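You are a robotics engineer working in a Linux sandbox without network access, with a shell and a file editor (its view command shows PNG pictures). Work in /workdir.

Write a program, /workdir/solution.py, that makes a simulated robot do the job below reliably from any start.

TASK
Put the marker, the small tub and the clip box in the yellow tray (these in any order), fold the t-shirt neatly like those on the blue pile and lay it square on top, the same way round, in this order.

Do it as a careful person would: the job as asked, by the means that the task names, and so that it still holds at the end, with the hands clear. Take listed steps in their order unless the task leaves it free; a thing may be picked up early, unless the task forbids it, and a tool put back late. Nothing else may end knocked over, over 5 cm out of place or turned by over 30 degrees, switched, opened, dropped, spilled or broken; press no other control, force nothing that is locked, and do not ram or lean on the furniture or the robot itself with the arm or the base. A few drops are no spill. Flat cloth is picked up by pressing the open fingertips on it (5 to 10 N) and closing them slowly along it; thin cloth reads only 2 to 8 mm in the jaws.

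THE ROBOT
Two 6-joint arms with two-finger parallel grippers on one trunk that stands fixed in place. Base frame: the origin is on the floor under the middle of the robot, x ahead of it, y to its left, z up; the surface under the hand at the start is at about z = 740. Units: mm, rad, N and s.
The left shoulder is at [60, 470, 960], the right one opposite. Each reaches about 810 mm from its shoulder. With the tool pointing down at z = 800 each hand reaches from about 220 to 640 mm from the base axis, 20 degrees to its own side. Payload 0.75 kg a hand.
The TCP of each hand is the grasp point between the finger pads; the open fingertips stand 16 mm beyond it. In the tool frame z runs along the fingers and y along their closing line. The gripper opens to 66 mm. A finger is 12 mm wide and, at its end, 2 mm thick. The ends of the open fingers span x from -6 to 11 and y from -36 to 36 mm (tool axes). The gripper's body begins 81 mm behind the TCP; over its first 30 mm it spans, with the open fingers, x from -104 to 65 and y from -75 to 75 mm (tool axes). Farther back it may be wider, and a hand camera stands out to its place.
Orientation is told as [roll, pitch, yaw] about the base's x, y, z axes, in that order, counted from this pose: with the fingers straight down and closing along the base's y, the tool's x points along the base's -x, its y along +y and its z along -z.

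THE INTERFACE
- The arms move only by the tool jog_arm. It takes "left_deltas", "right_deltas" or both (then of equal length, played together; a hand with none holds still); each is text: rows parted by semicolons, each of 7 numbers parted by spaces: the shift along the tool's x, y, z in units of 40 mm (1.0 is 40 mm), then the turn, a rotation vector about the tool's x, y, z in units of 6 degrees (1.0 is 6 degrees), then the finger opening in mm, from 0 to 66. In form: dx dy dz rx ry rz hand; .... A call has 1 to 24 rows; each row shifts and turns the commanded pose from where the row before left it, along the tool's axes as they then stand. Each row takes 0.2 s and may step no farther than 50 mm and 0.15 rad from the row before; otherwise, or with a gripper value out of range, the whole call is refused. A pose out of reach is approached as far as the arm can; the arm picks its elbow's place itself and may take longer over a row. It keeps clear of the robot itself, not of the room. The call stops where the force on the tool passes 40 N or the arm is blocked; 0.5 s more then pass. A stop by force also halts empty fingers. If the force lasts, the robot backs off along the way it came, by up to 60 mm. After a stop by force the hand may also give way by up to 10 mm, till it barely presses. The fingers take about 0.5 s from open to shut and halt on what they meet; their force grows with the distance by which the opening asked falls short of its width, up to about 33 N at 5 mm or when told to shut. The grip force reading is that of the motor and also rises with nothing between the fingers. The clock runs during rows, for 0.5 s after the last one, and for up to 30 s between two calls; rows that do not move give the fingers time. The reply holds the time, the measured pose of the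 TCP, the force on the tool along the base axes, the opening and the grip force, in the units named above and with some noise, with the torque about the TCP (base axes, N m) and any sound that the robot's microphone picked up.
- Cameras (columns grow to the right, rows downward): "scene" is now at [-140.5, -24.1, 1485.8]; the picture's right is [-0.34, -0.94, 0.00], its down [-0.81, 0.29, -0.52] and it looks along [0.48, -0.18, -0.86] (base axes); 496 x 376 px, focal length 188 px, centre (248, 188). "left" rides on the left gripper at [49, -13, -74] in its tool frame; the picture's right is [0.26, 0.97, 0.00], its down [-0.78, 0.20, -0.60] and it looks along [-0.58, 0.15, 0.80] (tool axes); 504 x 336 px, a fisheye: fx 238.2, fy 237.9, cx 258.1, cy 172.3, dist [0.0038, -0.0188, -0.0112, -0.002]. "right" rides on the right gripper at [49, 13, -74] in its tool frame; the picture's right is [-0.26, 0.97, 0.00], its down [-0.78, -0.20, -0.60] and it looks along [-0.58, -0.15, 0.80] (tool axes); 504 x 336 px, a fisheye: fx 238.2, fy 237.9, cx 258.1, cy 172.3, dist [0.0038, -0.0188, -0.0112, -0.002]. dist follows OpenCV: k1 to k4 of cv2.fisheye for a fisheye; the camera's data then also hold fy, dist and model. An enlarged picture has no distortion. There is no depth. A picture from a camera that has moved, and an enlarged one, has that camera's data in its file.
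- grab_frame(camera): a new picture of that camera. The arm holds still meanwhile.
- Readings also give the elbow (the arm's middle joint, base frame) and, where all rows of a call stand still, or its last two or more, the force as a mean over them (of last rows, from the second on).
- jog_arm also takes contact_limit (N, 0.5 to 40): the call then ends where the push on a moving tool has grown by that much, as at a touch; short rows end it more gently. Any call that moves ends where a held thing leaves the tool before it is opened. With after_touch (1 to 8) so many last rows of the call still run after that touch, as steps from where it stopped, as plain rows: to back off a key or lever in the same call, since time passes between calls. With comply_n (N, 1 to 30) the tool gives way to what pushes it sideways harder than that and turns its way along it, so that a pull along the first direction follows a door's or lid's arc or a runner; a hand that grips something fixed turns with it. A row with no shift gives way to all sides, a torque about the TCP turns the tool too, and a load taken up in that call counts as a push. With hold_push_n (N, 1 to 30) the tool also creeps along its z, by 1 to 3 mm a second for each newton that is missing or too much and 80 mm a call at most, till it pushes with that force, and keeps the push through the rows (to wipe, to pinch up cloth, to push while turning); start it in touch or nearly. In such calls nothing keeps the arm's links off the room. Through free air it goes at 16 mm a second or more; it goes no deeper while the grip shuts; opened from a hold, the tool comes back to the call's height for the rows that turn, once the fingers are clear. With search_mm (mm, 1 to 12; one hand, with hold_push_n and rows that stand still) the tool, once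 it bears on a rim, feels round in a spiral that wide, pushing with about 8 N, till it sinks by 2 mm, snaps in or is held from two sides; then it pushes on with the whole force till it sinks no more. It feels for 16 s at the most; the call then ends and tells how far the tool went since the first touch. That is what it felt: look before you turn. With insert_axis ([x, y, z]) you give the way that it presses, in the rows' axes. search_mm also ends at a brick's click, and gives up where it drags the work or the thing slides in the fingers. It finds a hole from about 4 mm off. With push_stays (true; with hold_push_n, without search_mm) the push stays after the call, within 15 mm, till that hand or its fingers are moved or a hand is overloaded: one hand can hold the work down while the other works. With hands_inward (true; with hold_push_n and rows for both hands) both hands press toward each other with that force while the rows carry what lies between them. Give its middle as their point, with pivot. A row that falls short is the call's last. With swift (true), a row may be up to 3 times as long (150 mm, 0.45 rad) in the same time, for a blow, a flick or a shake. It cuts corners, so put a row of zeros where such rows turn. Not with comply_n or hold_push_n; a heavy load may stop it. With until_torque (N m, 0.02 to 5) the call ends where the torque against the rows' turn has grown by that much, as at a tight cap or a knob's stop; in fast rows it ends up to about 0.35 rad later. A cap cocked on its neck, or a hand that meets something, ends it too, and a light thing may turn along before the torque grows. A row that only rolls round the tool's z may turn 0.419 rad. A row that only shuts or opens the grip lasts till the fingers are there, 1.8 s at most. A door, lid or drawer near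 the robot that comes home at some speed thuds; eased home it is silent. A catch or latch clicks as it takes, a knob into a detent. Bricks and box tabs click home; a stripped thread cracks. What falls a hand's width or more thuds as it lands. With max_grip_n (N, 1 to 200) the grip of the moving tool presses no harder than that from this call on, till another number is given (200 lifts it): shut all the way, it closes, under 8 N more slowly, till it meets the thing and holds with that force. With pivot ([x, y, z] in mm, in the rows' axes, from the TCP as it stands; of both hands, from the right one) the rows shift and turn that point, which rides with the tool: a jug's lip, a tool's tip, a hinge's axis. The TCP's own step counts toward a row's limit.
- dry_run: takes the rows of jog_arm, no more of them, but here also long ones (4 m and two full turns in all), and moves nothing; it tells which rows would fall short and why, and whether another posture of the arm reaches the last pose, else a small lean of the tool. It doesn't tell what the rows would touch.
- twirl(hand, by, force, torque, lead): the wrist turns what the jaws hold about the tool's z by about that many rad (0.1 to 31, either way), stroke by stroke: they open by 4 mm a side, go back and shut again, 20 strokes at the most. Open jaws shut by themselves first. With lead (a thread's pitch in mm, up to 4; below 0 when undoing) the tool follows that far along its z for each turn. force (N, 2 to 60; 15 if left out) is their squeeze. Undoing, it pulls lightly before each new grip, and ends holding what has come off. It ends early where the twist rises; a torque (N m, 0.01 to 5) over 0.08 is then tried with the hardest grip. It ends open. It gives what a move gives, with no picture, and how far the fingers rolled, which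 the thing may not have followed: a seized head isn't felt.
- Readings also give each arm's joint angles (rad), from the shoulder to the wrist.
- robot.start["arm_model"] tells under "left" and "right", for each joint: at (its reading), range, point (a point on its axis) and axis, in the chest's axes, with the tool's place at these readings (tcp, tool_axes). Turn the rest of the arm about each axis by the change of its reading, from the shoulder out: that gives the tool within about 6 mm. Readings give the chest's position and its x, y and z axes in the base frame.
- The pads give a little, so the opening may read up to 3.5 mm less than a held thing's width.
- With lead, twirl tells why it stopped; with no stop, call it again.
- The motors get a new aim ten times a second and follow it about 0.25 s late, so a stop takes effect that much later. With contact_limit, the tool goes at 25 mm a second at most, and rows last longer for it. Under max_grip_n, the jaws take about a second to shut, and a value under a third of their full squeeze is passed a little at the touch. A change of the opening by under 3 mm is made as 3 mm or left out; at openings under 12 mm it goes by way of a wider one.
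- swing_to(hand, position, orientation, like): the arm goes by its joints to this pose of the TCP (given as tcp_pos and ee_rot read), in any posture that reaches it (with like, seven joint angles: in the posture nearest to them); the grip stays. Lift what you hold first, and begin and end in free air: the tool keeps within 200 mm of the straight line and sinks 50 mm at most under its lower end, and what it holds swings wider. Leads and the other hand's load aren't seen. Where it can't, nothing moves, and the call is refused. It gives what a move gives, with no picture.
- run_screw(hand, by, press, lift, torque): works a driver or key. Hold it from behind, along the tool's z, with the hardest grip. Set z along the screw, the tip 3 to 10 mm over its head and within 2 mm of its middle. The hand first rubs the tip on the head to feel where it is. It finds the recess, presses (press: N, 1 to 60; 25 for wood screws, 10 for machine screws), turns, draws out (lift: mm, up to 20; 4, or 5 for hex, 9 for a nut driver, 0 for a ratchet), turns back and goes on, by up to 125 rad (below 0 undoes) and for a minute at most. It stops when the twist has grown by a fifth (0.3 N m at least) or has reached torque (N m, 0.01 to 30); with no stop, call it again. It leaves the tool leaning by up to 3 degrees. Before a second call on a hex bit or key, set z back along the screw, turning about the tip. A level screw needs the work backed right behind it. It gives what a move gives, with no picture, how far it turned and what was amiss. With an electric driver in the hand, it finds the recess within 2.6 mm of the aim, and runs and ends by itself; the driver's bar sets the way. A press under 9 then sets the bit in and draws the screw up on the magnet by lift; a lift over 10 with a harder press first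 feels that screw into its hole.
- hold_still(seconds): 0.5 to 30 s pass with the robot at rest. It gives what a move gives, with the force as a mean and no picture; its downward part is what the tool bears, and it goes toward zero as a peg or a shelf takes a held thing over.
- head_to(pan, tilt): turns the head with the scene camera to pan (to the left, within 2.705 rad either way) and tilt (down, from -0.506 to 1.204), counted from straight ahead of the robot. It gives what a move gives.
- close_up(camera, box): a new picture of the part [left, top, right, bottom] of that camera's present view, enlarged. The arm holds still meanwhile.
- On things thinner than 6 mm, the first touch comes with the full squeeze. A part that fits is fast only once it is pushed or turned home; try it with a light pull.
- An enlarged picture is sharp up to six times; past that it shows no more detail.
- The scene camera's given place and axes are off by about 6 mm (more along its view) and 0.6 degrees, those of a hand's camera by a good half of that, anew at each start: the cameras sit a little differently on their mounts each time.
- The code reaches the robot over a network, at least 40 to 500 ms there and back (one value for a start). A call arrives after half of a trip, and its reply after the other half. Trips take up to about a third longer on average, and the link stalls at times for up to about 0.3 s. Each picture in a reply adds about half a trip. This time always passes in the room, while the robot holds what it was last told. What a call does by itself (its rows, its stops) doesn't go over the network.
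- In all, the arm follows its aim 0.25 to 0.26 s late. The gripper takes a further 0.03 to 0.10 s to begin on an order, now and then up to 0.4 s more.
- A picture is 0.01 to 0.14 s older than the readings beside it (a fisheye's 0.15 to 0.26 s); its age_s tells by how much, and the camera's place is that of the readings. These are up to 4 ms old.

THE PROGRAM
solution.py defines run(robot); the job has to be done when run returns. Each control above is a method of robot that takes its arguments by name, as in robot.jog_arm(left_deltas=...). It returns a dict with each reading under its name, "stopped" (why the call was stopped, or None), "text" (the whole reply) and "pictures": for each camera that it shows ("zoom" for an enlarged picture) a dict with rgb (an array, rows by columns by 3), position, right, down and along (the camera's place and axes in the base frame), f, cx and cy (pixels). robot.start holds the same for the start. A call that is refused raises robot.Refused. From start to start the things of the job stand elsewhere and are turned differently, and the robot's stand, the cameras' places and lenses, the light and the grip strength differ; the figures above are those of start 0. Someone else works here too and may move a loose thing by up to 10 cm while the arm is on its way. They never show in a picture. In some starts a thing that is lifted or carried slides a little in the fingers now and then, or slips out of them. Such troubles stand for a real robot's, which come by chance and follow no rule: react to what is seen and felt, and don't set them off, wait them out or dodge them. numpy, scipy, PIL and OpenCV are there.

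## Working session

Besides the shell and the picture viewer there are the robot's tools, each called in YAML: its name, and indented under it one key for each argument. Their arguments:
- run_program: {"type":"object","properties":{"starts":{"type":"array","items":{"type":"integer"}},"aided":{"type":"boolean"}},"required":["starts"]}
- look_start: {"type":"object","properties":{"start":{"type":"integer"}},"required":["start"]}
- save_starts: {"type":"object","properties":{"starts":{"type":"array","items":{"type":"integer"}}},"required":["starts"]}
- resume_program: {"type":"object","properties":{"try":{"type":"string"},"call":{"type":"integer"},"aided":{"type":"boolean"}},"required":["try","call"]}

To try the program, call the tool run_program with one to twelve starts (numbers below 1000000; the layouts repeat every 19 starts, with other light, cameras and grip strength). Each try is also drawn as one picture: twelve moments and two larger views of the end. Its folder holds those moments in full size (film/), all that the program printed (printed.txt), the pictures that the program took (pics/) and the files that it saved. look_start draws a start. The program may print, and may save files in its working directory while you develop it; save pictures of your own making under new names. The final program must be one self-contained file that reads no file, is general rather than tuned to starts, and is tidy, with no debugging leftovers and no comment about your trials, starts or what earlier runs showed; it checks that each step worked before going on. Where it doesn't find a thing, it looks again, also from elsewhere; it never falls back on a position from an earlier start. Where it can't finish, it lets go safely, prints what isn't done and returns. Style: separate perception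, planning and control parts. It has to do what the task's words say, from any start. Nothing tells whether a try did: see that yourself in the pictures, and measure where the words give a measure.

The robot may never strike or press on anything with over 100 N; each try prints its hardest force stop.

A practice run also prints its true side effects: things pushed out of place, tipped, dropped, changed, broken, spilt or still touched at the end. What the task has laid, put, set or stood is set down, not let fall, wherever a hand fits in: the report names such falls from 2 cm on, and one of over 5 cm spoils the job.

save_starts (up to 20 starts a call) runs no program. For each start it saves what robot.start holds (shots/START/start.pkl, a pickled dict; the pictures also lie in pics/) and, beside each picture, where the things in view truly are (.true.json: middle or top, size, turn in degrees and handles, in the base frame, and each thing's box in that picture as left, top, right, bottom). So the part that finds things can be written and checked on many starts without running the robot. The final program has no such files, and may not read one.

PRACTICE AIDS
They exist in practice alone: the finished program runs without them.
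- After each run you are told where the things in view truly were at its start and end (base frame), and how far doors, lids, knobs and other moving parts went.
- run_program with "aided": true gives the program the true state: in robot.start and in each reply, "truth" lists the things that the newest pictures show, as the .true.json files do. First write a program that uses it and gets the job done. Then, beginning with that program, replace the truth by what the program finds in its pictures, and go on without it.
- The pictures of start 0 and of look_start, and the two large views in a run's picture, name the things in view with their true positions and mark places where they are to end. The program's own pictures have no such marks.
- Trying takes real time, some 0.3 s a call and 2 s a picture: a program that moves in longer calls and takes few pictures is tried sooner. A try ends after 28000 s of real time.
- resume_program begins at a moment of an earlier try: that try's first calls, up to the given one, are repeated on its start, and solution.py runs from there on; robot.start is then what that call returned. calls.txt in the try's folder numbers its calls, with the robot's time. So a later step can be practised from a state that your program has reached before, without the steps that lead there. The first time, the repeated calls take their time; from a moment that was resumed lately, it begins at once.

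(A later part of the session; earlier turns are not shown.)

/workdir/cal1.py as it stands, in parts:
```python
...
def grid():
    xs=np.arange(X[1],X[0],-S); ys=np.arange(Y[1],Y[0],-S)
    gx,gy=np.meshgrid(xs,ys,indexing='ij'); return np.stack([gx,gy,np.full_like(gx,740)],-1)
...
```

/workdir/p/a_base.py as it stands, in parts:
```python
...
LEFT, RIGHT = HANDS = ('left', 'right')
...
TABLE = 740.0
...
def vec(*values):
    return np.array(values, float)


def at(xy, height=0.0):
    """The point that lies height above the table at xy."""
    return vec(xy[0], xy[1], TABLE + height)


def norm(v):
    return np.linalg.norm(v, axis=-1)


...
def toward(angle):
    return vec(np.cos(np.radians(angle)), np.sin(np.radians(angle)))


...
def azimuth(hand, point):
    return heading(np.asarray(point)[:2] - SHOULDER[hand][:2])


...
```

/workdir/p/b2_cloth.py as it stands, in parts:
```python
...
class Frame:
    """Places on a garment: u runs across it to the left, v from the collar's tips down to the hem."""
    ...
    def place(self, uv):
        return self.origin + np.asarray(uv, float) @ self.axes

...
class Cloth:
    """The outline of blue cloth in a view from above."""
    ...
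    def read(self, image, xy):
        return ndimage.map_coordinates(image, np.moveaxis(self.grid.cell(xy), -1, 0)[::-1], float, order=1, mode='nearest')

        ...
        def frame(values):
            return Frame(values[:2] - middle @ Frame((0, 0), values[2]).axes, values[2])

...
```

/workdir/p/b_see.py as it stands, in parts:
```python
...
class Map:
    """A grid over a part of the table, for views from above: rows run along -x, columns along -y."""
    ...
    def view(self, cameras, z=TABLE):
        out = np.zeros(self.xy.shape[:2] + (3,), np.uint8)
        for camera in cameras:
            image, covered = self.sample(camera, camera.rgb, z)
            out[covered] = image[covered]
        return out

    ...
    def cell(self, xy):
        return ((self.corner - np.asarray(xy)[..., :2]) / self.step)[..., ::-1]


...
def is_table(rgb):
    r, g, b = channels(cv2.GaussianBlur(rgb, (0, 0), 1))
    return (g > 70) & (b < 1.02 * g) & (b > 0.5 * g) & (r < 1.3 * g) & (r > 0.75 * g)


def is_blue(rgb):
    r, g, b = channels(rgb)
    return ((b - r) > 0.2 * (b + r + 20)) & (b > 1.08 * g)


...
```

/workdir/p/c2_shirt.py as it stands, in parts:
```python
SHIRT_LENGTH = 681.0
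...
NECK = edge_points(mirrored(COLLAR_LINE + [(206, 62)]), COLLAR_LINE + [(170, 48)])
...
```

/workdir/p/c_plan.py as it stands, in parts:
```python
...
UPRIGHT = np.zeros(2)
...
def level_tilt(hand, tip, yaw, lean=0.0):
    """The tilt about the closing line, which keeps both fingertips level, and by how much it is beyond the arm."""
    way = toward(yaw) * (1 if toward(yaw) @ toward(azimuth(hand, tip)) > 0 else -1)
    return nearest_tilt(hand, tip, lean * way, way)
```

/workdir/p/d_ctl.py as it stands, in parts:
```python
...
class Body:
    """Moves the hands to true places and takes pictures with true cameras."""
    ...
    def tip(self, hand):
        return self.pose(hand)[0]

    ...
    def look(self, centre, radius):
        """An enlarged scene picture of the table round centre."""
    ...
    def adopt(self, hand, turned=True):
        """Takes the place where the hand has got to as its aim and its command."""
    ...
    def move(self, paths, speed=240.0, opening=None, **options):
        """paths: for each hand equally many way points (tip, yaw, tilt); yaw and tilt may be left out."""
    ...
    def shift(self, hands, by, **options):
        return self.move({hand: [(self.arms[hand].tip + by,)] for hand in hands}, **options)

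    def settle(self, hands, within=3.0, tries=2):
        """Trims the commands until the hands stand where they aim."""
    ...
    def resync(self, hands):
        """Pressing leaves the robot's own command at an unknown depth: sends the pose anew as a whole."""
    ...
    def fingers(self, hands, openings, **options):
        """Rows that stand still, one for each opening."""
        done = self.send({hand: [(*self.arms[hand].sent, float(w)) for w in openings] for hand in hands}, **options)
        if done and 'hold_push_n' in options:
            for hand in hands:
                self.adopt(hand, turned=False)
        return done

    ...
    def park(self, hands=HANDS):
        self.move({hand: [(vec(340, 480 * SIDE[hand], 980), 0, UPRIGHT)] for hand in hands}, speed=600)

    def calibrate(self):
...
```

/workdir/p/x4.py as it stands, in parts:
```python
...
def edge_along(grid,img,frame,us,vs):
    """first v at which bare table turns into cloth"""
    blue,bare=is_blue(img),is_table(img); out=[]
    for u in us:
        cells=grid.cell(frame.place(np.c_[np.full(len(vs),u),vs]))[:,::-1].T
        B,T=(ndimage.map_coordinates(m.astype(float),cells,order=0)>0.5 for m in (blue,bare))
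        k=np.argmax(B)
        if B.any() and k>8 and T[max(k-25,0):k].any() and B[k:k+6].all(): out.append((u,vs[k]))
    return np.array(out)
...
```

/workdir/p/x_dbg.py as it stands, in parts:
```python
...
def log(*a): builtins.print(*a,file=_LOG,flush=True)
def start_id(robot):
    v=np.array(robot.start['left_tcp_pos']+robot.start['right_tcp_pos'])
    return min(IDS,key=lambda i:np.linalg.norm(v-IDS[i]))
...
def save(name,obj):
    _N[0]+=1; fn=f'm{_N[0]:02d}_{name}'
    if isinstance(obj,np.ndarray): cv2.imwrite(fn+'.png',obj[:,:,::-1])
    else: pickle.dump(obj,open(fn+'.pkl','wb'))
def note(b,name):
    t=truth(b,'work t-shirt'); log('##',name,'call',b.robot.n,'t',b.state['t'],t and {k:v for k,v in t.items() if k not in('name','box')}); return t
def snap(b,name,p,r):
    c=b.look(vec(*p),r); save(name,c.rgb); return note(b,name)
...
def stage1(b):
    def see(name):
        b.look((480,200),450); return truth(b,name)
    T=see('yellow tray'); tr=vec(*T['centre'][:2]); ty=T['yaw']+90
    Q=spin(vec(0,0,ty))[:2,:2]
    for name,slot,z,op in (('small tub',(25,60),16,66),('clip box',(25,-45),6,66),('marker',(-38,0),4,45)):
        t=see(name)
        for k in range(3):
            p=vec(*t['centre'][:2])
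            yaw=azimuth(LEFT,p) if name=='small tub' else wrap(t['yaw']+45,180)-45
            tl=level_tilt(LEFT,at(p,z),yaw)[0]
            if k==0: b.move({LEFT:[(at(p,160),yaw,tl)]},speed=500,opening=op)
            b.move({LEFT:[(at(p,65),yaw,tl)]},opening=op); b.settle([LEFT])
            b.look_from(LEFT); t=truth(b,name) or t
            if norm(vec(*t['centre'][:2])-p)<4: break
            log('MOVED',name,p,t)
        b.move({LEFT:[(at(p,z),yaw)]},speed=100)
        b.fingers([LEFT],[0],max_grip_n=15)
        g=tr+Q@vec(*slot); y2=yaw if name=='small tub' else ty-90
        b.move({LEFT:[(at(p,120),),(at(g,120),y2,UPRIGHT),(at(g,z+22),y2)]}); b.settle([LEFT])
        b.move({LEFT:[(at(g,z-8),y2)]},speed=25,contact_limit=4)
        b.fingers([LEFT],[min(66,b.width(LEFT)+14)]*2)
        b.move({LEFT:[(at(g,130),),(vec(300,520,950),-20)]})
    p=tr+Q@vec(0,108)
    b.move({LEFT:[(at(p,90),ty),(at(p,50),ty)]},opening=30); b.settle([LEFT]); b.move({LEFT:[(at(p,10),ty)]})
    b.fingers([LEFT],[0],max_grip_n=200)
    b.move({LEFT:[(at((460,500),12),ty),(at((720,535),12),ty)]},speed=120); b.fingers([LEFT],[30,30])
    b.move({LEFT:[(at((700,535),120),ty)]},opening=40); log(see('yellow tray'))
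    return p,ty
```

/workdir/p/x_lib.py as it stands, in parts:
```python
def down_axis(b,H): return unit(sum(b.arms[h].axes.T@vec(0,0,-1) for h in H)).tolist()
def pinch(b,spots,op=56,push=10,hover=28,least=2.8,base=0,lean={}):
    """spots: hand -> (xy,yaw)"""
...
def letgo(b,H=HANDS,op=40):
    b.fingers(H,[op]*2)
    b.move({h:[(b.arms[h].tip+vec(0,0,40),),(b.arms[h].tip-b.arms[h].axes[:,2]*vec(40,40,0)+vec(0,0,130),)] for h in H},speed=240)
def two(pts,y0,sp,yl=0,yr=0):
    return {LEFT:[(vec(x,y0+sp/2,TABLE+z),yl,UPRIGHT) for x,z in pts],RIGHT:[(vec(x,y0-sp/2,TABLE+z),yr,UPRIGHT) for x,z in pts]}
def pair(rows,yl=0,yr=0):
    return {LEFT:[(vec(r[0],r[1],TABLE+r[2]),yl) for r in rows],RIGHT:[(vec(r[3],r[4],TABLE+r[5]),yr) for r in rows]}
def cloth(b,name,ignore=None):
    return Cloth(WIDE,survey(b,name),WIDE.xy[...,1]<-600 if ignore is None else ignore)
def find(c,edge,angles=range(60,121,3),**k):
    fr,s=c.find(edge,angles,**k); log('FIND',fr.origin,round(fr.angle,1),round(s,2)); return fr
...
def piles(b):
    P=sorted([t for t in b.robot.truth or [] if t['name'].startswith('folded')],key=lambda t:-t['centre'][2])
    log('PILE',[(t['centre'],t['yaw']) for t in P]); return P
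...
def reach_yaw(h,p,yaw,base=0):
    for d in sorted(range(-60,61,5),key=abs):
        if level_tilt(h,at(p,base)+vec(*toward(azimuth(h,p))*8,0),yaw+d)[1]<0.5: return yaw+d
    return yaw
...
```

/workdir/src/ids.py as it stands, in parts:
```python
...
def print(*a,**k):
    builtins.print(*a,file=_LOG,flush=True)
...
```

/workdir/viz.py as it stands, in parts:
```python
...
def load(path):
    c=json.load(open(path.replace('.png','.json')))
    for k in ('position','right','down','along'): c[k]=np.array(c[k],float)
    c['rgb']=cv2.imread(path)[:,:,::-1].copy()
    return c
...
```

```bash
cd /workdir; python3 - <<'E'
import pickle
s=pickle.load(open('shots/0/start.pkl','rb'))
m=s['arm_model']['left']
print(m['range']); print(m['at'])
E
cat > p/x6.py <<'E'
STARTS=[0,2,3,4,6,7,9,10,11,12,13,16]
PARK=Map((180,760),(-160,560),1.0)
FIN=Map((170,700),(-420,140),1.0)
def top(b,name,grid,centre,z,r=380):
    c=b.look(centre,r); img=grid.view([c],TABLE+z); save('mid_'+name,img); save('zoom_'+name,dict(cam=c.__dict__,truth=b.robot.truth)); note(b,name); return img
def spread(b,shift):
    pinch(b,{LEFT:((420,-8),-50),RIGHT:((334,-403),-23)},hover=35,least=1.5)
    sp=535; y0=-80+shift[1]
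    p=two([(480,680)],-80,sp); p[LEFT].insert(0,(vec(430,40,950),-50)); p[RIGHT].insert(0,(vec(350,-400,950),0))
    b.move(p,speed=400)
    b.move(two([(300,560),(205,540),(215,260),(300,100)],y0,sp))
    b.move(pair([np.add(r,[*shift,0]*2) for r in [(740,180,100,720,-335,70),(750,180,35,742,-335,20)]]))
    letgo(b); b.park(); return cloth(b,'B1')
def edge_along(grid,img,frame,us,vs):
    """first v at which bare table turns into cloth"""
    blue,bare=is_blue(img),is_table(img); out=[]
    for u in us:
        cells=grid.cell(frame.place(np.c_[np.full(len(vs),u),vs]))[:,::-1].T
        B,T=(ndimage.map_coordinates(m.astype(float),cells,order=0)>0.5 for m in (blue,bare))
        k=np.argmax(B)
        if B.any() and k>8 and T[max(k-25,0):k].any() and B[k:k+6].all(): out.append((u,vs[k]))
    return np.array(out)
def cross_shoulders(b,c):
    U=190
    neck=find(c,NECK,range(75,136,3))
    V=17+(U-86)*45/120+8
    sign={LEFT:-1,RIGHT:1}
    P={h:neck.place((sign[h]*U,V)) for h in HANDS}
    yaw={h:reach_yaw(h,P[h],neck.angle-90+22*sign[h]) for h in HANDS}
    pinch(b,{h:(P[h],yaw[h]) for h in HANDS},least=1.2)
    def go(rows,half=U,**o):
        b.move({h:[(at(Frame(c,ang).place((sign[h]*half,0)),z),ang-neck.angle+yaw[h],-toward(ang)*pitch) for c,ang,z,pitch in rows] for h in HANDS},**o)
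    hang=SHIRT_LENGTH-V+45
    F=Frame((250,55+U),180); P=lambda v:F.place((0,v))
    m=neck.place((0,V))
    go([(m+vec(0,-30),neck.angle,100,0),((460,80),140,300,0),((420,130),175,560,0),((290,235),180,hang+45,0)],speed=220)
    go([(P(-30),180,hang+25,0),(P(-30),180,hang-60,0),(P(20),180,hang-90,0),(P(385),180,280,20)],speed=170)
    img=top(b,'half',PARK,(430,240),2)
    e=edge_along(PARK,img,F,range(-160,200,20),np.arange(-20,160)); log('HEM',e.tolist())
    near=e[abs(e[:,0]-140)<45] if len(e) else e
    hem=np.median(near[:,1]) if len(near) else np.median(e[:,1]) if len(e) else 30
    G=Frame(F.place((0,hem-45)),180); P=lambda v:G.place((0,v)); log('hem',hem)
    go([(P(300),180,260,25),(P(150),180,170,40),(P(V+15),180,80,45),(P(V-12),180,40,45),(P(V),180,14,45)],speed=150)
    b.fingers(HANDS,[25]*2)
    b.move({h:[(b.arms[h].tip-b.arms[h].axes[:,2]*40+vec(0,0,10),),(b.arms[h].tip-b.arms[h].axes[:,2]*60+vec(0,0,100),)] for h in HANDS},speed=200)
    return G
def cross_middle(b,c,U,edge):
    neck=find(c,NECK,range(75,136,3)); V=366
    P={h:neck.place((U[h],V)) for h in HANDS}
    yaw={h:reach_yaw(h,P[h],neck.angle-90) for h in HANDS}; log('M',P,yaw)
    pinch(b,{h:(P[h],yaw[h]) for h in HANDS})
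    def go(rows,**o):
        b.move({h:[(at(Frame(c,ang).place((U[h],0)),z),yaw[h]-neck.angle+ang,UPRIGHT) for c,ang,z in rows] for h in HANDS},**o)
    m=neck.place((0,V)); y=45+U[RIGHT]
    go([(m+vec(15,0),neck.angle,200),((440,100),125,440),((330,y),175,450),((240,y),180,440)],speed=220)
    b.fingers(HANDS,[0]*2); snap(b,'mhang',(260,y,900),420)
    go([((215,y),180,400),((215,y),180,270),((300,y),180,140)] if edge else [((240,y),180,380),((290,y),180,300),((400,y),180,170)],speed=170)
    go([((530,y),180,80),((590,y),180,28)],speed=170)
    G=Frame((590-V,y),180)
    b.fingers(HANDS,[22]*2); b.shift(HANDS,vec(0,0,120),speed=200)
    return G
def press_down(b,spots,op=66):
    H=list(spots); T={h:level_tilt(h,at(p,39),y)[0] for h,(p,y) in spots.items()}
    b.move({h:[(at(p,170),y,T[h])] for h,(p,y) in spots.items()},speed=500,opening=op)
    b.move({h:[(at(p,65),)] for h,(p,y) in spots.items()}); b.settle(H)
    b.move({h:[(at(p,38),)] for h,(p,y) in spots.items()},speed=100)
    b.fingers(H,[op]*4,hold_push_n=8,insert_axis=down_axis(b,H))
def drag(b,pile,goal,grips):
    H=list(grips); turn=goal.angle-pile.angle
    press_down(b,{h:(pile.place(g),azimuth(h,pile.place(g)) if h==LEFT or len(H)>1 else 20) for h,g in grips.items()},66 if len(H)==1 else 20)
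    b.move({h:[(at(goal.place(g),b.arms[h].tip[2]-TABLE),b.arms[h].yaw+turn)] for h,g in grips.items()},speed=120,hold_push_n=8,insert_axis=down_axis(b,H))
    for h in H: b.adopt(h,turned=False)
    b.shift(H,vec(0,0,120)); b.resync(H); b.park()
    return pile_frame(b,goal.origin)
def run(robot):
    b=Body(robot); k=STARTS.index(start_id(robot))
    log('cal',b.calibrate(),time.time()-_T0); c=b.calibration
    save('cal',(c.scene,c.arm,c.mount))
    home=pile_frame(b,(560,-740))
    stage1(b); b.park(); note(b,'ready')
    chain=k//4; psi=[-250,-168][k%2]; low=k//2%2
    log('VARIANT',chain,psi,low)
    if chain==0: G=cross_shoulders(b,spread(b,vec(0,0)))
    else: G=cross_middle(b,spread(b,vec(-65,175)),{LEFT:-180,RIGHT:190},chain==1)
    b.park(); img=top(b,'cross',PARK,(430,220),5,420)
    e=edge_along(PARK,img,G,range(100,181,20),np.arange(470,250,-1)); log('FOLD',e.tolist())
    fold=np.median(e[:,1]) if len(e) else 360
    if chain: G=Frame(G.place((0,fold-372)),180); fold=372
    goal=Frame((425,-145),-10)
    pile=drag(b,home,goal,{RIGHT:(106,45)})
    if norm(pile.origin-goal.origin)>15 or abs(pile.angle-goal.angle)>4: pile=drag(b,pile,goal,{LEFT:(90,110),RIGHT:(-60,-70)})
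    top(b,'both',PARK,(430,120),5,420)
    Av=68 if chain else 60
    S={RIGHT:(Av,psi),LEFT:(fold-25,-360)}; UA=136
    pinch(b,{h:(G.place((UA,v)),180+p) for h,(v,p) in S.items()},op=56,least=3.8)
    mid=(Av+fold-25)/2
    def go2(rows,base=39,**o):
        b.move({h:[(at(Frame(c,ang).place((0,(S[h][0]-mid)*1.02)),base+z),ang+S[h][1],UPRIGHT) for c,ang,z in rows] for h in HANDS},**o)
    m=G.place((UA,mid))
    go2([(m+vec(0,40),200,300),((460,110),240,520),((450,60),290,590)],0,speed=200)
    Z=Frame(pile.place((0,-186-(372-fold)*-0.5)),pile.angle); P=lambda u:Z.place((u,mid)); ang=360+pile.angle
    go2([(P(90),ang,545)],speed=200); b.fingers(HANDS,[0]*3); snap(b,'hang',(*P(100),1000),400)
    go2([(P(75),ang,515),(P(40),ang,485),(P(-150),ang,295)],speed=160); snap(b,'rev',(*P(0),850),350)
    go2([(P(-150),ang,200),(P(-100),ang,150),(P(20),ang,95),(P(100),ang,55),(P(138),ang,32)] if low else
        [(P(-120),ang,260),(P(-30),ang,170),(P(50),ang,100),(P(105),ang,55),(P(138),ang,32)],speed=150)
    top(b,'laid',FIN,pile.origin,55,300)
    b.fingers(HANDS,[22]*2); b.move({h:[(b.arms[h].tip+vec(*Z.axes[0]*10,50),),(b.arms[h].tip+vec(*Z.axes[0]*20,140),)] for h in HANDS},speed=200)
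    b.park(); top(b,'final',FIN,pile.origin,55,300); piles(b)
E
python3 - <<'E'
s=open('/workdir/p/x_dbg.py').read()
s=s.replace("""b.move({LEFT:[(at((460,500),12),ty),(at((720,535),12),ty)]},speed=120); b.fingers([LEFT],[30,30])
    b.move({LEFT:[(at((700,535),120),ty)]},opening=40)""","""b.move({LEFT:[(at((460,500),12),ty),(at((560,500),12),45),(at((660,455),12),90)]},speed=120); b.fingers([LEFT],[30,30])
    b.move({LEFT:[(at((655,455),120),)]},opening=40)""")
open('/workdir/p/x_dbg.py','w').write(s)
E
cat > fake.py <<'E'
Cloth.__init__=lambda *a,**k:None
Cloth.find=lambda s,e,angles,**k:(Frame((450,250),101) if os.environ.get('C')=='0' else Frame((378,422),101),1.)
pile_frame=lambda b,w:Frame(vec(*w)+vec(16,0),-8)
edge_along=lambda *a:np.zeros((0,2))
E
./mk.sh a_base.py b_see.py b2_cloth.py c_plan.py c2_shirt.py d_ctl.py x_dbg.py x_lib.py x6.py; C=0 python3 mock.py 0 2 3; python3 mock.py 6 10 11; grep -h 'tilts\|^M' tmp/mock/log.txt
```

```text
[[-3.05433, 3.05433], [-1.81514, 1.22173], [0.0, 0.0], [0.03491, 3.10669], [-3.05433, 3.05433], [-1.8326, 2.19911], [-3.05433, 3.05433]]
[0.699, 0.09285, 0.0, 1.41616, -0.00017, 1.64462, 0.69743]
JOINT left (0, 130, -80, [208.0, 438.0, 1437.0]) t 117
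REACH left (208.0, 438.0, 1437.0) 609 t 117
0 ok 188
JOINT left (0, 130, -80, [208.0, 438.0, 1437.0]) t 117
REACH left (208.0, 438.0, 1437.0) 609 t 117
2 ok 189
JOINT left (0, 130, -80, [208.0, 438.0, 1437.0]) t 115
REACH left (208.0, 438.0, 1437.0) 609 t 115
3 ok 186
6 ok 180
10 ok 185
11 ok 185
tilts {'left': (array([ 1.1, -1.3]), np.float64(0.0)), 'right': (array([-7.1,  3. ]), np.float64(0.0))}
M {'left': array([624.5,  97.1]), 'right': array([261.3,  26.5])} {'left': 1, 'right': 11}
tilts {'left': (array([33.7,  0.6]), np.float64(0.0)), 'right': (array([0., 0.]), np.float64(0.0))}
tilts {'right': (array([-2.2,  6.1]), np.float64(0.0)), 'left': (array([10.2,  0. ]), np.float64(0.0))}
```

```bash
cd /workdir; sed -i 's/go(\[(P(-30),180,hang+25,0),(P(-30),180,hang-60,0)/go([(P(0),180,hang+10,0),(P(-20),180,hang-50,0)/' p/x6.py; ./mk.sh a_base.py b_see.py b2_cloth.py c_plan.py c2_shirt.py d_ctl.py x_dbg.py x_lib.py x6.py; C=0 python3 mock.py 0
```

```text
0 ok 188
```

run_program:
  starts: [0,2,3,4,6,7,9,10,11,12,13,16]
  aided: true

```text
start 0: the program ran to its end; ended at 311 s after 212 calls; force stops 3, the hardest at 40 N; side effects: tee pile was pushed out of place; picture: runs/019_start0/film.png
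truly, at the start (base frame, mm): marker middle [644.0, 165.0, 750.0], turned -50.0 degrees; yellow tray top [347.0, 167.0, 744.0], turned -89.0 degrees; small tub middle [491.0, 227.0, 763.0], turned -79.0 degrees; clip box middle [515.0, 84.0, 754.0], turned -105.0 degrees; work t-shirt middle [543.0, -171.0, 757.0], its own corners (two of the hem, then the upper outer ends) [[769.0, -450.0, 742.0], [291.0, -436.0, 742.0], [457.0, 14.0, 743.0], [637.0, -1.0, 741.0]], the middle of its top edge [566.0, -48.0, 776.0], 49% lying open; yellow tray middle [347.0, 167.0, 755.0], turned -89.0 degrees
truly, at the end (base frame, mm): marker middle [764.0, 414.0, 754.0], turned 0.0 degrees; yellow tray top [766.0, 449.0, 744.0], turned 0.0 degrees; small tub middle [720.0, 478.0, 767.0], turned 9.0 degrees; clip box middle [810.0, 472.0, 758.0], turned 0.0 degrees; work t-shirt middle [354.0, 430.0, 766.0], its own corners (two of the hem, then the upper outer ends) [[388.0, 405.0, 745.0], [220.0, 440.0, 695.0], [379.0, 476.0, 765.0], [215.0, 391.0, 763.0]], the middle of its top edge [420.0, 360.0, 770.0], 17% lying open

start 2: the program ran to its end; ended at 259 s after 178 calls; force stops 1, the hardest at 40 N; side effects: tee pile was pushed out of place; picture: runs/019_start2/film.png
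truly, at the start (base frame, mm): marker middle [660.0, 170.0, 750.0], turned -77.0 degrees; yellow tray top [356.0, 161.0, 744.0], turned -94.0 degrees; small tub middle [513.0, 242.0, 763.0], turned -73.0 degrees; clip box middle [518.0, 136.0, 754.0], turned -93.0 degrees; work t-shirt middle [543.0, -171.0, 757.0], its own corners (two of the hem, then the upper outer ends) [[769.0, -450.0, 742.0], [291.0, -436.0, 742.0], [457.0, 14.0, 743.0], [637.0, -1.0, 741.0]], the middle of its top edge [566.0, -48.0, 776.0], 49% lying open; yellow tray middle [356.0, 161.0, 755.0], turned -94.0 degrees
truly, at the end (base frame, mm): marker middle [748.0, 147.0, 750.0], turned -78.0 degrees; yellow tray top [313.0, 213.0, 744.0], turned -80.0 degrees; small tub middle [329.0, 262.0, 767.0], turned -62.0 degrees; clip box middle [355.0, 173.0, 758.0], turned -73.0 degrees; work t-shirt middle [408.0, -151.0, 790.0], its own corners (two of the hem, then the upper outer ends) [[588.0, -79.0, 778.0], [550.0, -250.0, 781.0], [419.0, -184.0, 780.0], [503.0, -172.0, 783.0]], the middle of its top edge [565.0, -148.0, 781.0], 30% lying open; yellow tray middle [313.0, 213.0, 755.0], turned -80.0 degrees; folded blue t-shirt middle [411.0, -167.0, 769.0], turned -91.0 degrees; folded blue t-shirt middle [426.0, -172.0, 749.0], turned -95.0 degrees

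start 3: the program crashed; ended at 190 s after 145 calls; force stops 0; side effects: none; picture: runs/019_start3/film.png
truly, at the start (base frame, mm): marker middle [569.0, 117.0, 750.0], turned -92.0 degrees; yellow tray top [346.0, 233.0, 744.0], turned -90.0 degrees; small tub middle [494.0, 239.0, 763.0], turned -80.0 degrees; clip box middle [497.0, 126.0, 754.0], turned -131.0 degrees; work t-shirt middle [543.0, -171.0, 757.0], its own corners (two of the hem, then the upper outer ends) [[769.0, -450.0, 742.0], [291.0, -436.0, 742.0], [457.0, 14.0, 743.0], [637.0, -1.0, 741.0]], the middle of its top edge [566.0, -48.0, 776.0], 49% lying open; yellow tray middle [346.0, 233.0, 755.0], turned -90.0 degrees
truly, at the end (base frame, mm): marker middle [565.0, 118.0, 750.0], turned -91.0 degrees; yellow tray top [759.0, 453.0, 744.0], turned -7.0 degrees; small tub middle [707.0, 487.0, 767.0], turned 2.0 degrees; clip box middle [804.0, 471.0, 758.0], turned -7.0 degrees; work t-shirt middle [282.0, 147.0, 741.0], its own corners (two of the hem, then the upper outer ends) [[245.0, 100.0, 621.0], [251.0, 263.0, 603.0], [325.0, 399.0, 745.0], [261.0, -47.0, 741.0]], the middle of its top edge [358.0, 64.0, 780.0], 24% lying open
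Traceback (most recent call last):
  File "solution.py", line 869, in run
    pile=drag(b,home,goal,{RIGHT:(106,45)})
  File "solution.py", line 853, in drag
    return pile_frame(b,goal.origin)
  File "solution.py", line 764, in pile_frame
    return Frame(P[0]['centre'][:2],P[0]['yaw']+90)
                 ~^^^
IndexError: list index out of range

start 4: the program ran to its end; ended at 269 s after 172 calls; force stops 0; side effects: tee pile was pushed out of place; picture: runs/019_start4/film.png
truly, at the start (base frame, mm): marker middle [609.0, 145.0, 750.0], turned -73.0 degrees; yellow tray top [362.0, 210.0, 744.0], turned -90.0 degrees; small tub middle [504.0, 238.0, 763.0], turned -73.0 degrees; clip box middle [497.0, 127.0, 754.0], turned -101.0 degrees; work t-shirt middle [543.0, -171.0, 757.0], its own corners (two of the hem, then the upper outer ends) [[769.0, -449.0, 742.0], [292.0, -436.0, 742.0], [457.0, 14.0, 743.0], [637.0, 0.0, 741.0]], the middle of its top edge [566.0, -48.0, 776.0], 49% lying open; yellow tray middle [362.0, 210.0, 755.0], turned -90.0 degrees
truly, at the end (base frame, mm): marker middle [769.0, 407.0, 754.0], turned 0.0 degrees; yellow tray top [767.0, 448.0, 744.0], turned 0.0 degrees; small tub middle [735.0, 463.0, 767.0], turned 16.0 degrees; clip box middle [810.0, 470.0, 758.0], turned -1.0 degrees; work t-shirt middle [431.0, -135.0, 792.0], its own corners (two of the hem, then the upper outer ends) [[532.0, -34.0, 797.0], [595.0, -237.0, 771.0], [449.0, -118.0, 780.0], [453.0, -169.0, 785.0]], the middle of its top edge [565.0, -153.0, 785.0], 29% lying open; folded blue t-shirt middle [421.0, -147.0, 769.0], turned -102.0 degrees; folded blue t-shirt middle [437.0, -152.0, 749.0], turned -104.0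 degrees

start 6: the program ran to its end; ended at 236 s after 174 calls; force stops 0; side effects: tee pile was pushed out of place; picture: runs/019_start6/film.png
truly, at the start (base frame, mm): marker middle [624.0, 192.0, 750.0], turned -71.0 degrees; yellow tray top [365.0, 190.0, 744.0], turned -90.0 degrees; small tub middle [505.0, 253.0, 763.0], turned -78.0 degrees; clip box middle [510.0, 139.0, 754.0], turned -102.0 degrees; work t-shirt middle [543.0, -171.0, 757.0], its own corners (two of the hem, then the upper outer ends) [[769.0, -450.0, 742.0], [291.0, -436.0, 742.0], [457.0, 14.0, 743.0], [637.0, -1.0, 741.0]], the middle of its top edge [566.0, -48.0, 776.0], 49% lying open; yellow tray middle [365.0, 190.0, 755.0], turned -90.0 degrees
truly, at the end (base frame, mm): marker middle [762.0, 410.0, 754.0], turned 0.0 degrees; yellow tray top [763.0, 451.0, 744.0], turned 0.0 degrees; small tub middle [716.0, 481.0, 767.0], turned 14.0 degrees; clip box middle [805.0, 474.0, 758.0], turned 0.0 degrees; work t-shirt middle [405.0, -134.0, 790.0], its own corners (two of the hem, then the upper outer ends) [[529.0, -79.0, 785.0], [466.0, -138.0, 790.0], [476.0, -142.0, 780.0], [482.0, -152.0, 791.0]], the middle of its top edge [606.0, -162.0, 781.0], 35% lying open; folded blue t-shirt middle [419.0, -144.0, 769.0], turned -103.0 degrees; folded blue t-shirt middle [435.0, -140.0, 749.0], turned -105.0 degrees

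start 7: the program ran to its end; ended at 220 s after 155 calls; force stops 0; side effects: tee pile was pushed out of place; picture: runs/019_start7/film.png
truly, at the start (base frame, mm): marker middle [575.0, 169.0, 750.0], turned -88.0 degrees; yellow tray top [344.0, 221.0, 744.0], turned -91.0 degrees; small tub middle [502.0, 232.0, 763.0], turned -48.0 degrees; clip box middle [497.0, 105.0, 754.0], turned -74.0 degrees; work t-shirt middle [543.0, -171.0, 757.0], its own corners (two of the hem, then the upper outer ends) [[769.0, -450.0, 742.0], [291.0, -436.0, 742.0], [457.0, 14.0, 743.0], [637.0, -1.0, 741.0]], the middle of its top edge [566.0, -48.0, 776.0], 49% lying open; yellow tray middle [344.0, 221.0, 755.0], turned -91.0 degrees
truly, at the end (base frame, mm): marker middle [759.0, 416.0, 754.0], turned 0.0 degrees; yellow tray top [761.0, 458.0, 744.0], turned 0.0 degrees; small tub middle [711.0, 489.0, 767.0], turned 43.0 degrees; clip box middle [805.0, 481.0, 758.0], turned -1.0 degrees; work t-shirt middle [401.0, -142.0, 790.0], its own corners (two of the hem, then the upper outer ends) [[514.0, -136.0, 785.0], [465.0, -158.0, 784.0], [461.0, -145.0, 780.0], [486.0, -194.0, 787.0]], the middle of its top edge [604.0, -172.0, 781.0], 35% lying open; folded blue t-shirt middle [425.0, -153.0, 769.0], turned -103.0 degrees; folded blue t-shirt middle [440.0, -150.0, 749.0], turned -105.0 degrees

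start 9: the program ran to its end; ended at 252 s after 162 calls; force stops 0; side effects: tee pile was pushed out of place; picture: runs/019_start9/film.png
truly, at the start (base frame, mm): marker middle [611.0, 139.0, 750.0], turned -60.0 degrees; yellow tray top [363.0, 180.0, 744.0], turned -95.0 degrees; small tub middle [508.0, 205.0, 763.0], turned -96.0 degrees; clip box middle [517.0, 125.0, 754.0], turned -87.0 degrees; work t-shirt middle [543.0, -171.0, 757.0], its own corners (two of the hem, then the upper outer ends) [[769.0, -450.0, 742.0], [291.0, -436.0, 742.0], [457.0, 14.0, 743.0], [637.0, -1.0, 741.0]], the middle of its top edge [566.0, -48.0, 776.0], 49% lying open; yellow tray middle [363.0, 180.0, 755.0], turned -95.0 degrees
truly, at the end (base frame, mm): marker middle [766.0, 416.0, 754.0], turned -1.0 degrees; yellow tray top [767.0, 453.0, 744.0], turned 0.0 degrees; small tub middle [724.0, 484.0, 767.0], turned 0.0 degrees; clip box middle [814.0, 479.0, 758.0], turned 0.0 degrees; work t-shirt middle [427.0, -137.0, 789.0], its own corners (two of the hem, then the upper outer ends) [[544.0, -100.0, 781.0], [565.0, -266.0, 781.0], [477.0, -133.0, 780.0], [493.0, -168.0, 790.0]], the middle of its top edge [607.0, -161.0, 784.0], 30% lying open; folded blue t-shirt middle [426.0, -150.0, 769.0], turned -99.0 degrees; folded blue t-shirt middle [442.0, -150.0, 749.0], turned -102.0 degrees

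start 10: the program ran to its end; ended at 290 s after 170 calls; force stops 0; side effects: tee pile was pushed out of place; picture: runs/019_start10/film.png
truly, at the start (base frame, mm): marker middle [663.0, 112.0, 750.0], turned -53.0 degrees; yellow tray top [344.0, 156.0, 744.0], turned -88.0 degrees; small tub middle [493.0, 211.0, 763.0], turned -82.0 degrees; clip box middle [498.0, 64.0, 754.0], turned -114.0 degrees; work t-shirt middle [543.0, -171.0, 757.0], its own corners (two of the hem, then the upper outer ends) [[769.0, -449.0, 742.0], [292.0, -436.0, 742.0], [457.0, 14.0, 743.0], [637.0, 0.0, 741.0]], the middle of its top edge [566.0, -48.0, 776.0], 49% lying open; yellow tray middle [344.0, 156.0, 755.0], turned -88.0 degrees
truly, at the end (base frame, mm): marker middle [765.0, 418.0, 754.0], turned 0.0 degrees; yellow tray top [764.0, 456.0, 744.0], turned 0.0 degrees; small tub middle [719.0, 490.0, 767.0], turned 7.0 degrees; clip box middle [809.0, 482.0, 758.0], turned 1.0 degrees; work t-shirt middle [368.0, -137.0, 784.0], its own corners (two of the hem, then the upper outer ends) [[286.0, -180.0, 792.0], [302.0, -106.0, 781.0], [441.0, -123.0, 780.0], [468.0, -181.0, 784.0]], the middle of its top edge [600.0, -165.0, 781.0], 35% lying open; folded blue t-shirt middle [433.0, -150.0, 769.0], turned -100.0 degrees; folded blue t-shirt middle [449.0, -149.0, 749.0], turned -103.0 degrees

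start 11: the program ran to its end; ended at 288 s after 167 calls; force stops 0; side effects: tee pile was pushed out of place; picture: runs/019_start11/film.png
truly, at the start (base frame, mm): marker middle [647.0, 130.0, 750.0], turned -104.0 degrees; yellow tray top [355.0, 179.0, 744.0], turned -95.0 degrees; small tub middle [510.0, 251.0, 763.0], turned -66.0 degrees; clip box middle [512.0, 145.0, 754.0], turned -102.0 degrees; work t-shirt middle [543.0, -171.0, 757.0], its own corners (two of the hem, then the upper outer ends) [[769.0, -449.0, 742.0], [292.0, -436.0, 742.0], [457.0, 14.0, 743.0], [637.0, 0.0, 741.0]], the middle of its top edge [566.0, -48.0, 776.0], 49% lying open; yellow tray middle [355.0, 179.0, 755.0], turned -95.0 degrees
truly, at the end (base frame, mm): marker middle [763.0, 407.0, 754.0], turned -1.0 degrees; yellow tray top [769.0, 448.0, 744.0], turned 0.0 degrees; small tub middle [718.0, 482.0, 767.0], turned 28.0 degrees; clip box middle [813.0, 472.0, 758.0], turned 0.0 degrees; work t-shirt middle [399.0, -150.0, 791.0], its own corners (two of the hem, then the upper outer ends) [[300.0, -185.0, 795.0], [351.0, -134.0, 782.0], [519.0, -166.0, 780.0], [520.0, -145.0, 793.0]], the middle of its top edge [590.0, -179.0, 781.0], 35% lying open; folded blue t-shirt middle [430.0, -155.0, 769.0], turned -102.0 degrees; folded blue t-shirt middle [446.0, -155.0, 749.0], turned -104.0 degrees

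start 12: the program ran to its end; ended at 303 s after 166 calls; force stops 0; side effects: tee pile was pushed out of place; picture: runs/019_start12/film.png
truly, at the start (base frame, mm): marker middle [583.0, 180.0, 750.0], turned -80.0 degrees; yellow tray top [341.0, 148.0, 744.0], turned -90.0 degrees; small tub middle [494.0, 215.0, 763.0], turned -68.0 degrees; clip box middle [510.0, 115.0, 754.0], turned -120.0 degrees; work t-shirt middle [543.0, -171.0, 757.0], its own corners (two of the hem, then the upper outer ends) [[769.0, -450.0, 742.0], [291.0, -436.0, 742.0], [457.0, 14.0, 743.0], [637.0, -1.0, 741.0]], the middle of its top edge [566.0, -48.0, 776.0], 49% lying open; yellow tray middle [341.0, 148.0, 755.0], turned -90.0 degrees
truly, at the end (base frame, mm): marker middle [767.0, 416.0, 754.0], turned 0.0 degrees; yellow tray top [766.0, 455.0, 744.0], turned 0.0 degrees; small tub middle [721.0, 489.0, 767.0], turned 27.0 degrees; clip box middle [813.0, 480.0, 758.0], turned 0.0 degrees; work t-shirt middle [373.0, -136.0, 778.0], its own corners (two of the hem, then the upper outer ends) [[227.0, -189.0, 775.0], [262.0, -132.0, 657.0], [502.0, -148.0, 780.0], [497.0, -181.0, 785.0]], the middle of its top edge [619.0, -142.0, 781.0], 36% lying open; folded blue t-shirt middle [429.0, -154.0, 769.0], turned -104.0 degrees; folded blue t-shirt middle [444.0, -149.0, 749.0], turned -107.0 degrees

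start 13: the program ran to its end; ended at 265 s after 175 calls; force stops 0; side effects: tee pile was pushed out of place; picture: runs/019_start13/film.png
truly, at the start (base frame, mm): marker middle [650.0, 169.0, 750.0], turned -111.0 degrees; yellow tray top [356.0, 181.0, 744.0], turned -93.0 degrees; small tub middle [513.0, 242.0, 763.0], turned -96.0 degrees; clip box middle [493.0, 75.0, 754.0], turned -129.0 degrees; work t-shirt middle [543.0, -171.0, 757.0], its own corners (two of the hem, then the upper outer ends) [[769.0, -450.0, 742.0], [291.0, -436.0, 742.0], [457.0, 14.0, 743.0], [637.0, -1.0, 741.0]], the middle of its top edge [566.0, -48.0, 776.0], 49% lying open; yellow tray middle [356.0, 181.0, 755.0], turned -93.0 degrees
truly, at the end (base frame, mm): marker middle [764.0, 407.0, 754.0], turned -1.0 degrees; yellow tray top [765.0, 451.0, 744.0], turned 0.0 degrees; small tub middle [708.0, 490.0, 767.0], turned -1.0 degrees; clip box middle [811.0, 474.0, 758.0], turned 0.0 degrees; work t-shirt middle [371.0, -135.0, 787.0], its own corners (two of the hem, then the upper outer ends) [[220.0, -204.0, 783.0], [324.0, -114.0, 782.0], [444.0, -130.0, 780.0], [501.0, -144.0, 780.0]], the middle of its top edge [600.0, -184.0, 784.0], 35% lying open; folded blue t-shirt middle [422.0, -146.0, 769.0], turned -103.0 degrees; folded blue t-shirt middle [437.0, -143.0, 749.0], turned -105.0 degrees

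start 16: the program ran to its end; ended at 306 s after 192 calls; force stops 0; side effects: tee pile was pushed out of place; picture: runs/019_start16/film.png
truly, at the start (base frame, mm): marker middle [680.0, 152.0, 750.0], turned -58.0 degrees; yellow tray top [363.0, 206.0, 744.0], turned -96.0 degrees; small tub middle [499.0, 218.0, 763.0], turned -67.0 degrees; clip box middle [495.0, 97.0, 754.0], turned -104.0 degrees; work t-shirt middle [543.0, -171.0, 757.0], its own corners (two of the hem, then the upper outer ends) [[769.0, -450.0, 742.0], [291.0, -436.0, 742.0], [457.0, 14.0, 743.0], [637.0, -1.0, 741.0]], the middle of its top edge [566.0, -48.0, 776.0], 49% lying open; yellow tray middle [363.0, 206.0, 755.0], turned -96.0 degrees
truly, at the end (base frame, mm): marker middle [767.0, 405.0, 754.0], turned 0.0 degrees; yellow tray top [771.0, 442.0, 744.0], turned 0.0 degrees; small tub middle [725.0, 479.0, 767.0], turned 30.0 degrees; clip box middle [817.0, 467.0, 758.0], turned -1.0 degrees; work t-shirt middle [408.0, -137.0, 788.0], its own corners (two of the hem, then the upper outer ends) [[230.0, -184.0, 780.0], [319.0, -29.0, 783.0], [563.0, -205.0, 780.0], [535.0, -173.0, 781.0]], the middle of its top edge [627.0, -117.0, 767.0], 35% lying open; folded blue t-shirt middle [418.0, -144.0, 769.0], turned -103.0 degrees; folded blue t-shirt middle [434.0, -140.0, 749.0], turned -106.0 degrees
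```

```bash
cd /workdir; python3 ms.py 019 mid_cross 4 tmp/a.png; python3 ms.py 019 mid_final 4 tmp/b.png; for s in 0 2 3 4 6 7 9 10 11 12 13 16; do echo $s $(grep -h 'VARIANT\|PINCH\|FIND' runs/019_start$s/log.txt | sed "s/PINCH//; s/[(',)]//g; s/left/L/g; s/right/R/g" | tr '\n' ' '); done
```

```text
0 VARIANT 0 -250 0 [L 4.8 22.3 R 3.4 33.0] FIND [426.1 248. ] 101.2 1.0 [L 2.7 32.8 R 0.0 25.5] [R 0.0 25.9] [R 0.0 23.5] [R 0.0 24.4 L 0.0 26.0] [R 0.0 24.1 L 0.0 23.0] [R 0.0 19.7 L 0.0 25.7]
2 VARIANT 0 -168 0 [L 6.4 4.9 R 3.4 33.1] FIND [404.8 205.8] 110.6 0.58 [L 3.1 33.1 R 2.8 32.9] [R 9.5 29.6 L 5.6 22.3]
3 VARIANT 0 -250 1 [L 4.2 33.0 R 3.4 33.0] FIND [468.4 265.8] 96.1 1.0 [L 0.0 11.9 R 4.1 7.1] [L 3.7 9.5]
4 VARIANT 0 -168 1 [L 4.6 21.2 R 3.4 32.9] FIND [438.4 243.2] 102.2 1.0 [L 2.7 29.3 R 3.6 32.9] [R 8.2 21.8 L 5.2 32.8]
6 VARIANT 1 -250 0 [L 5.8 22.5 R 3.5 29.8] FIND [389.6 451.6] 99.0 0.66 [L 3.8 24.2 R 3.5 29.8] [R 4.8 30.5 L 6.7 16.8]
7 VARIANT 1 -168 0 [L 4.5 21.3 R 4.2 8.8] FIND [366.9 421.9] 102.8 0.76 [L 3.5 27.8 R 4.2 9.5] [R 4.2 27.9 L 5.6 28.6]
9 VARIANT 1 -250 1 [L 4.2 31.4 R 3.4 33.1] FIND [367.9 420.9] 102.3 0.88 [L 3.4 11.7 R 3.4 33.3] [R 6.2 24.7 L 4.5 32.8]
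10 VARIANT 1 -168 1 [L 4.1 33.5 R 4.1 12.5] FIND [370.3 432.3] 101.9 0.81 [L 3.3 20.8 R 4.1 24.5] [R 4.1 27.3 L 3.0 32.8] [L 7.8 23.4]
11 VARIANT 2 -250 0 [L 4.5 32.7 R 3.9 7.4] FIND [365.9 421.4] 101.5 0.78 [L 3.3 32.8 R 3.6 32.7] [R 3.3 33.1 L 6.3 22.5] [R 4.5 33.0]
12 VARIANT 2 -168 0 [L 3.9 33.0 R 3.5 32.8] FIND [353.1 412.5] 103.9 0.76 [L 3.9 5.1 R 3.5 32.6] [R 3.7 30.1 L 6.7 21.9] [R 4.4 20.4]
13 VARIANT 2 -250 1 [L 4.8 15.8 R 3.6 23.3] FIND [366.3 415.8] 103.2 0.85 [L 3.4 22.9 R 3.4 24.1] [R 3.4 24.2 L 2.9 23.5] [R 3.8 24.1 L 4.8 24.3]
16 VARIANT 2 -168 1 [L 4.4 32.8 R 3.4 32.9] FIND [408.9 446.1] 97.3 0.72 [L 3.7 7.0 R 3.2 33.4] [R 3.4 31.8 L 0.0 30.5] [R 3.2 33.3 L 0.0 24.1] [R 4.9 22.0 L 1.9 32.9]
```

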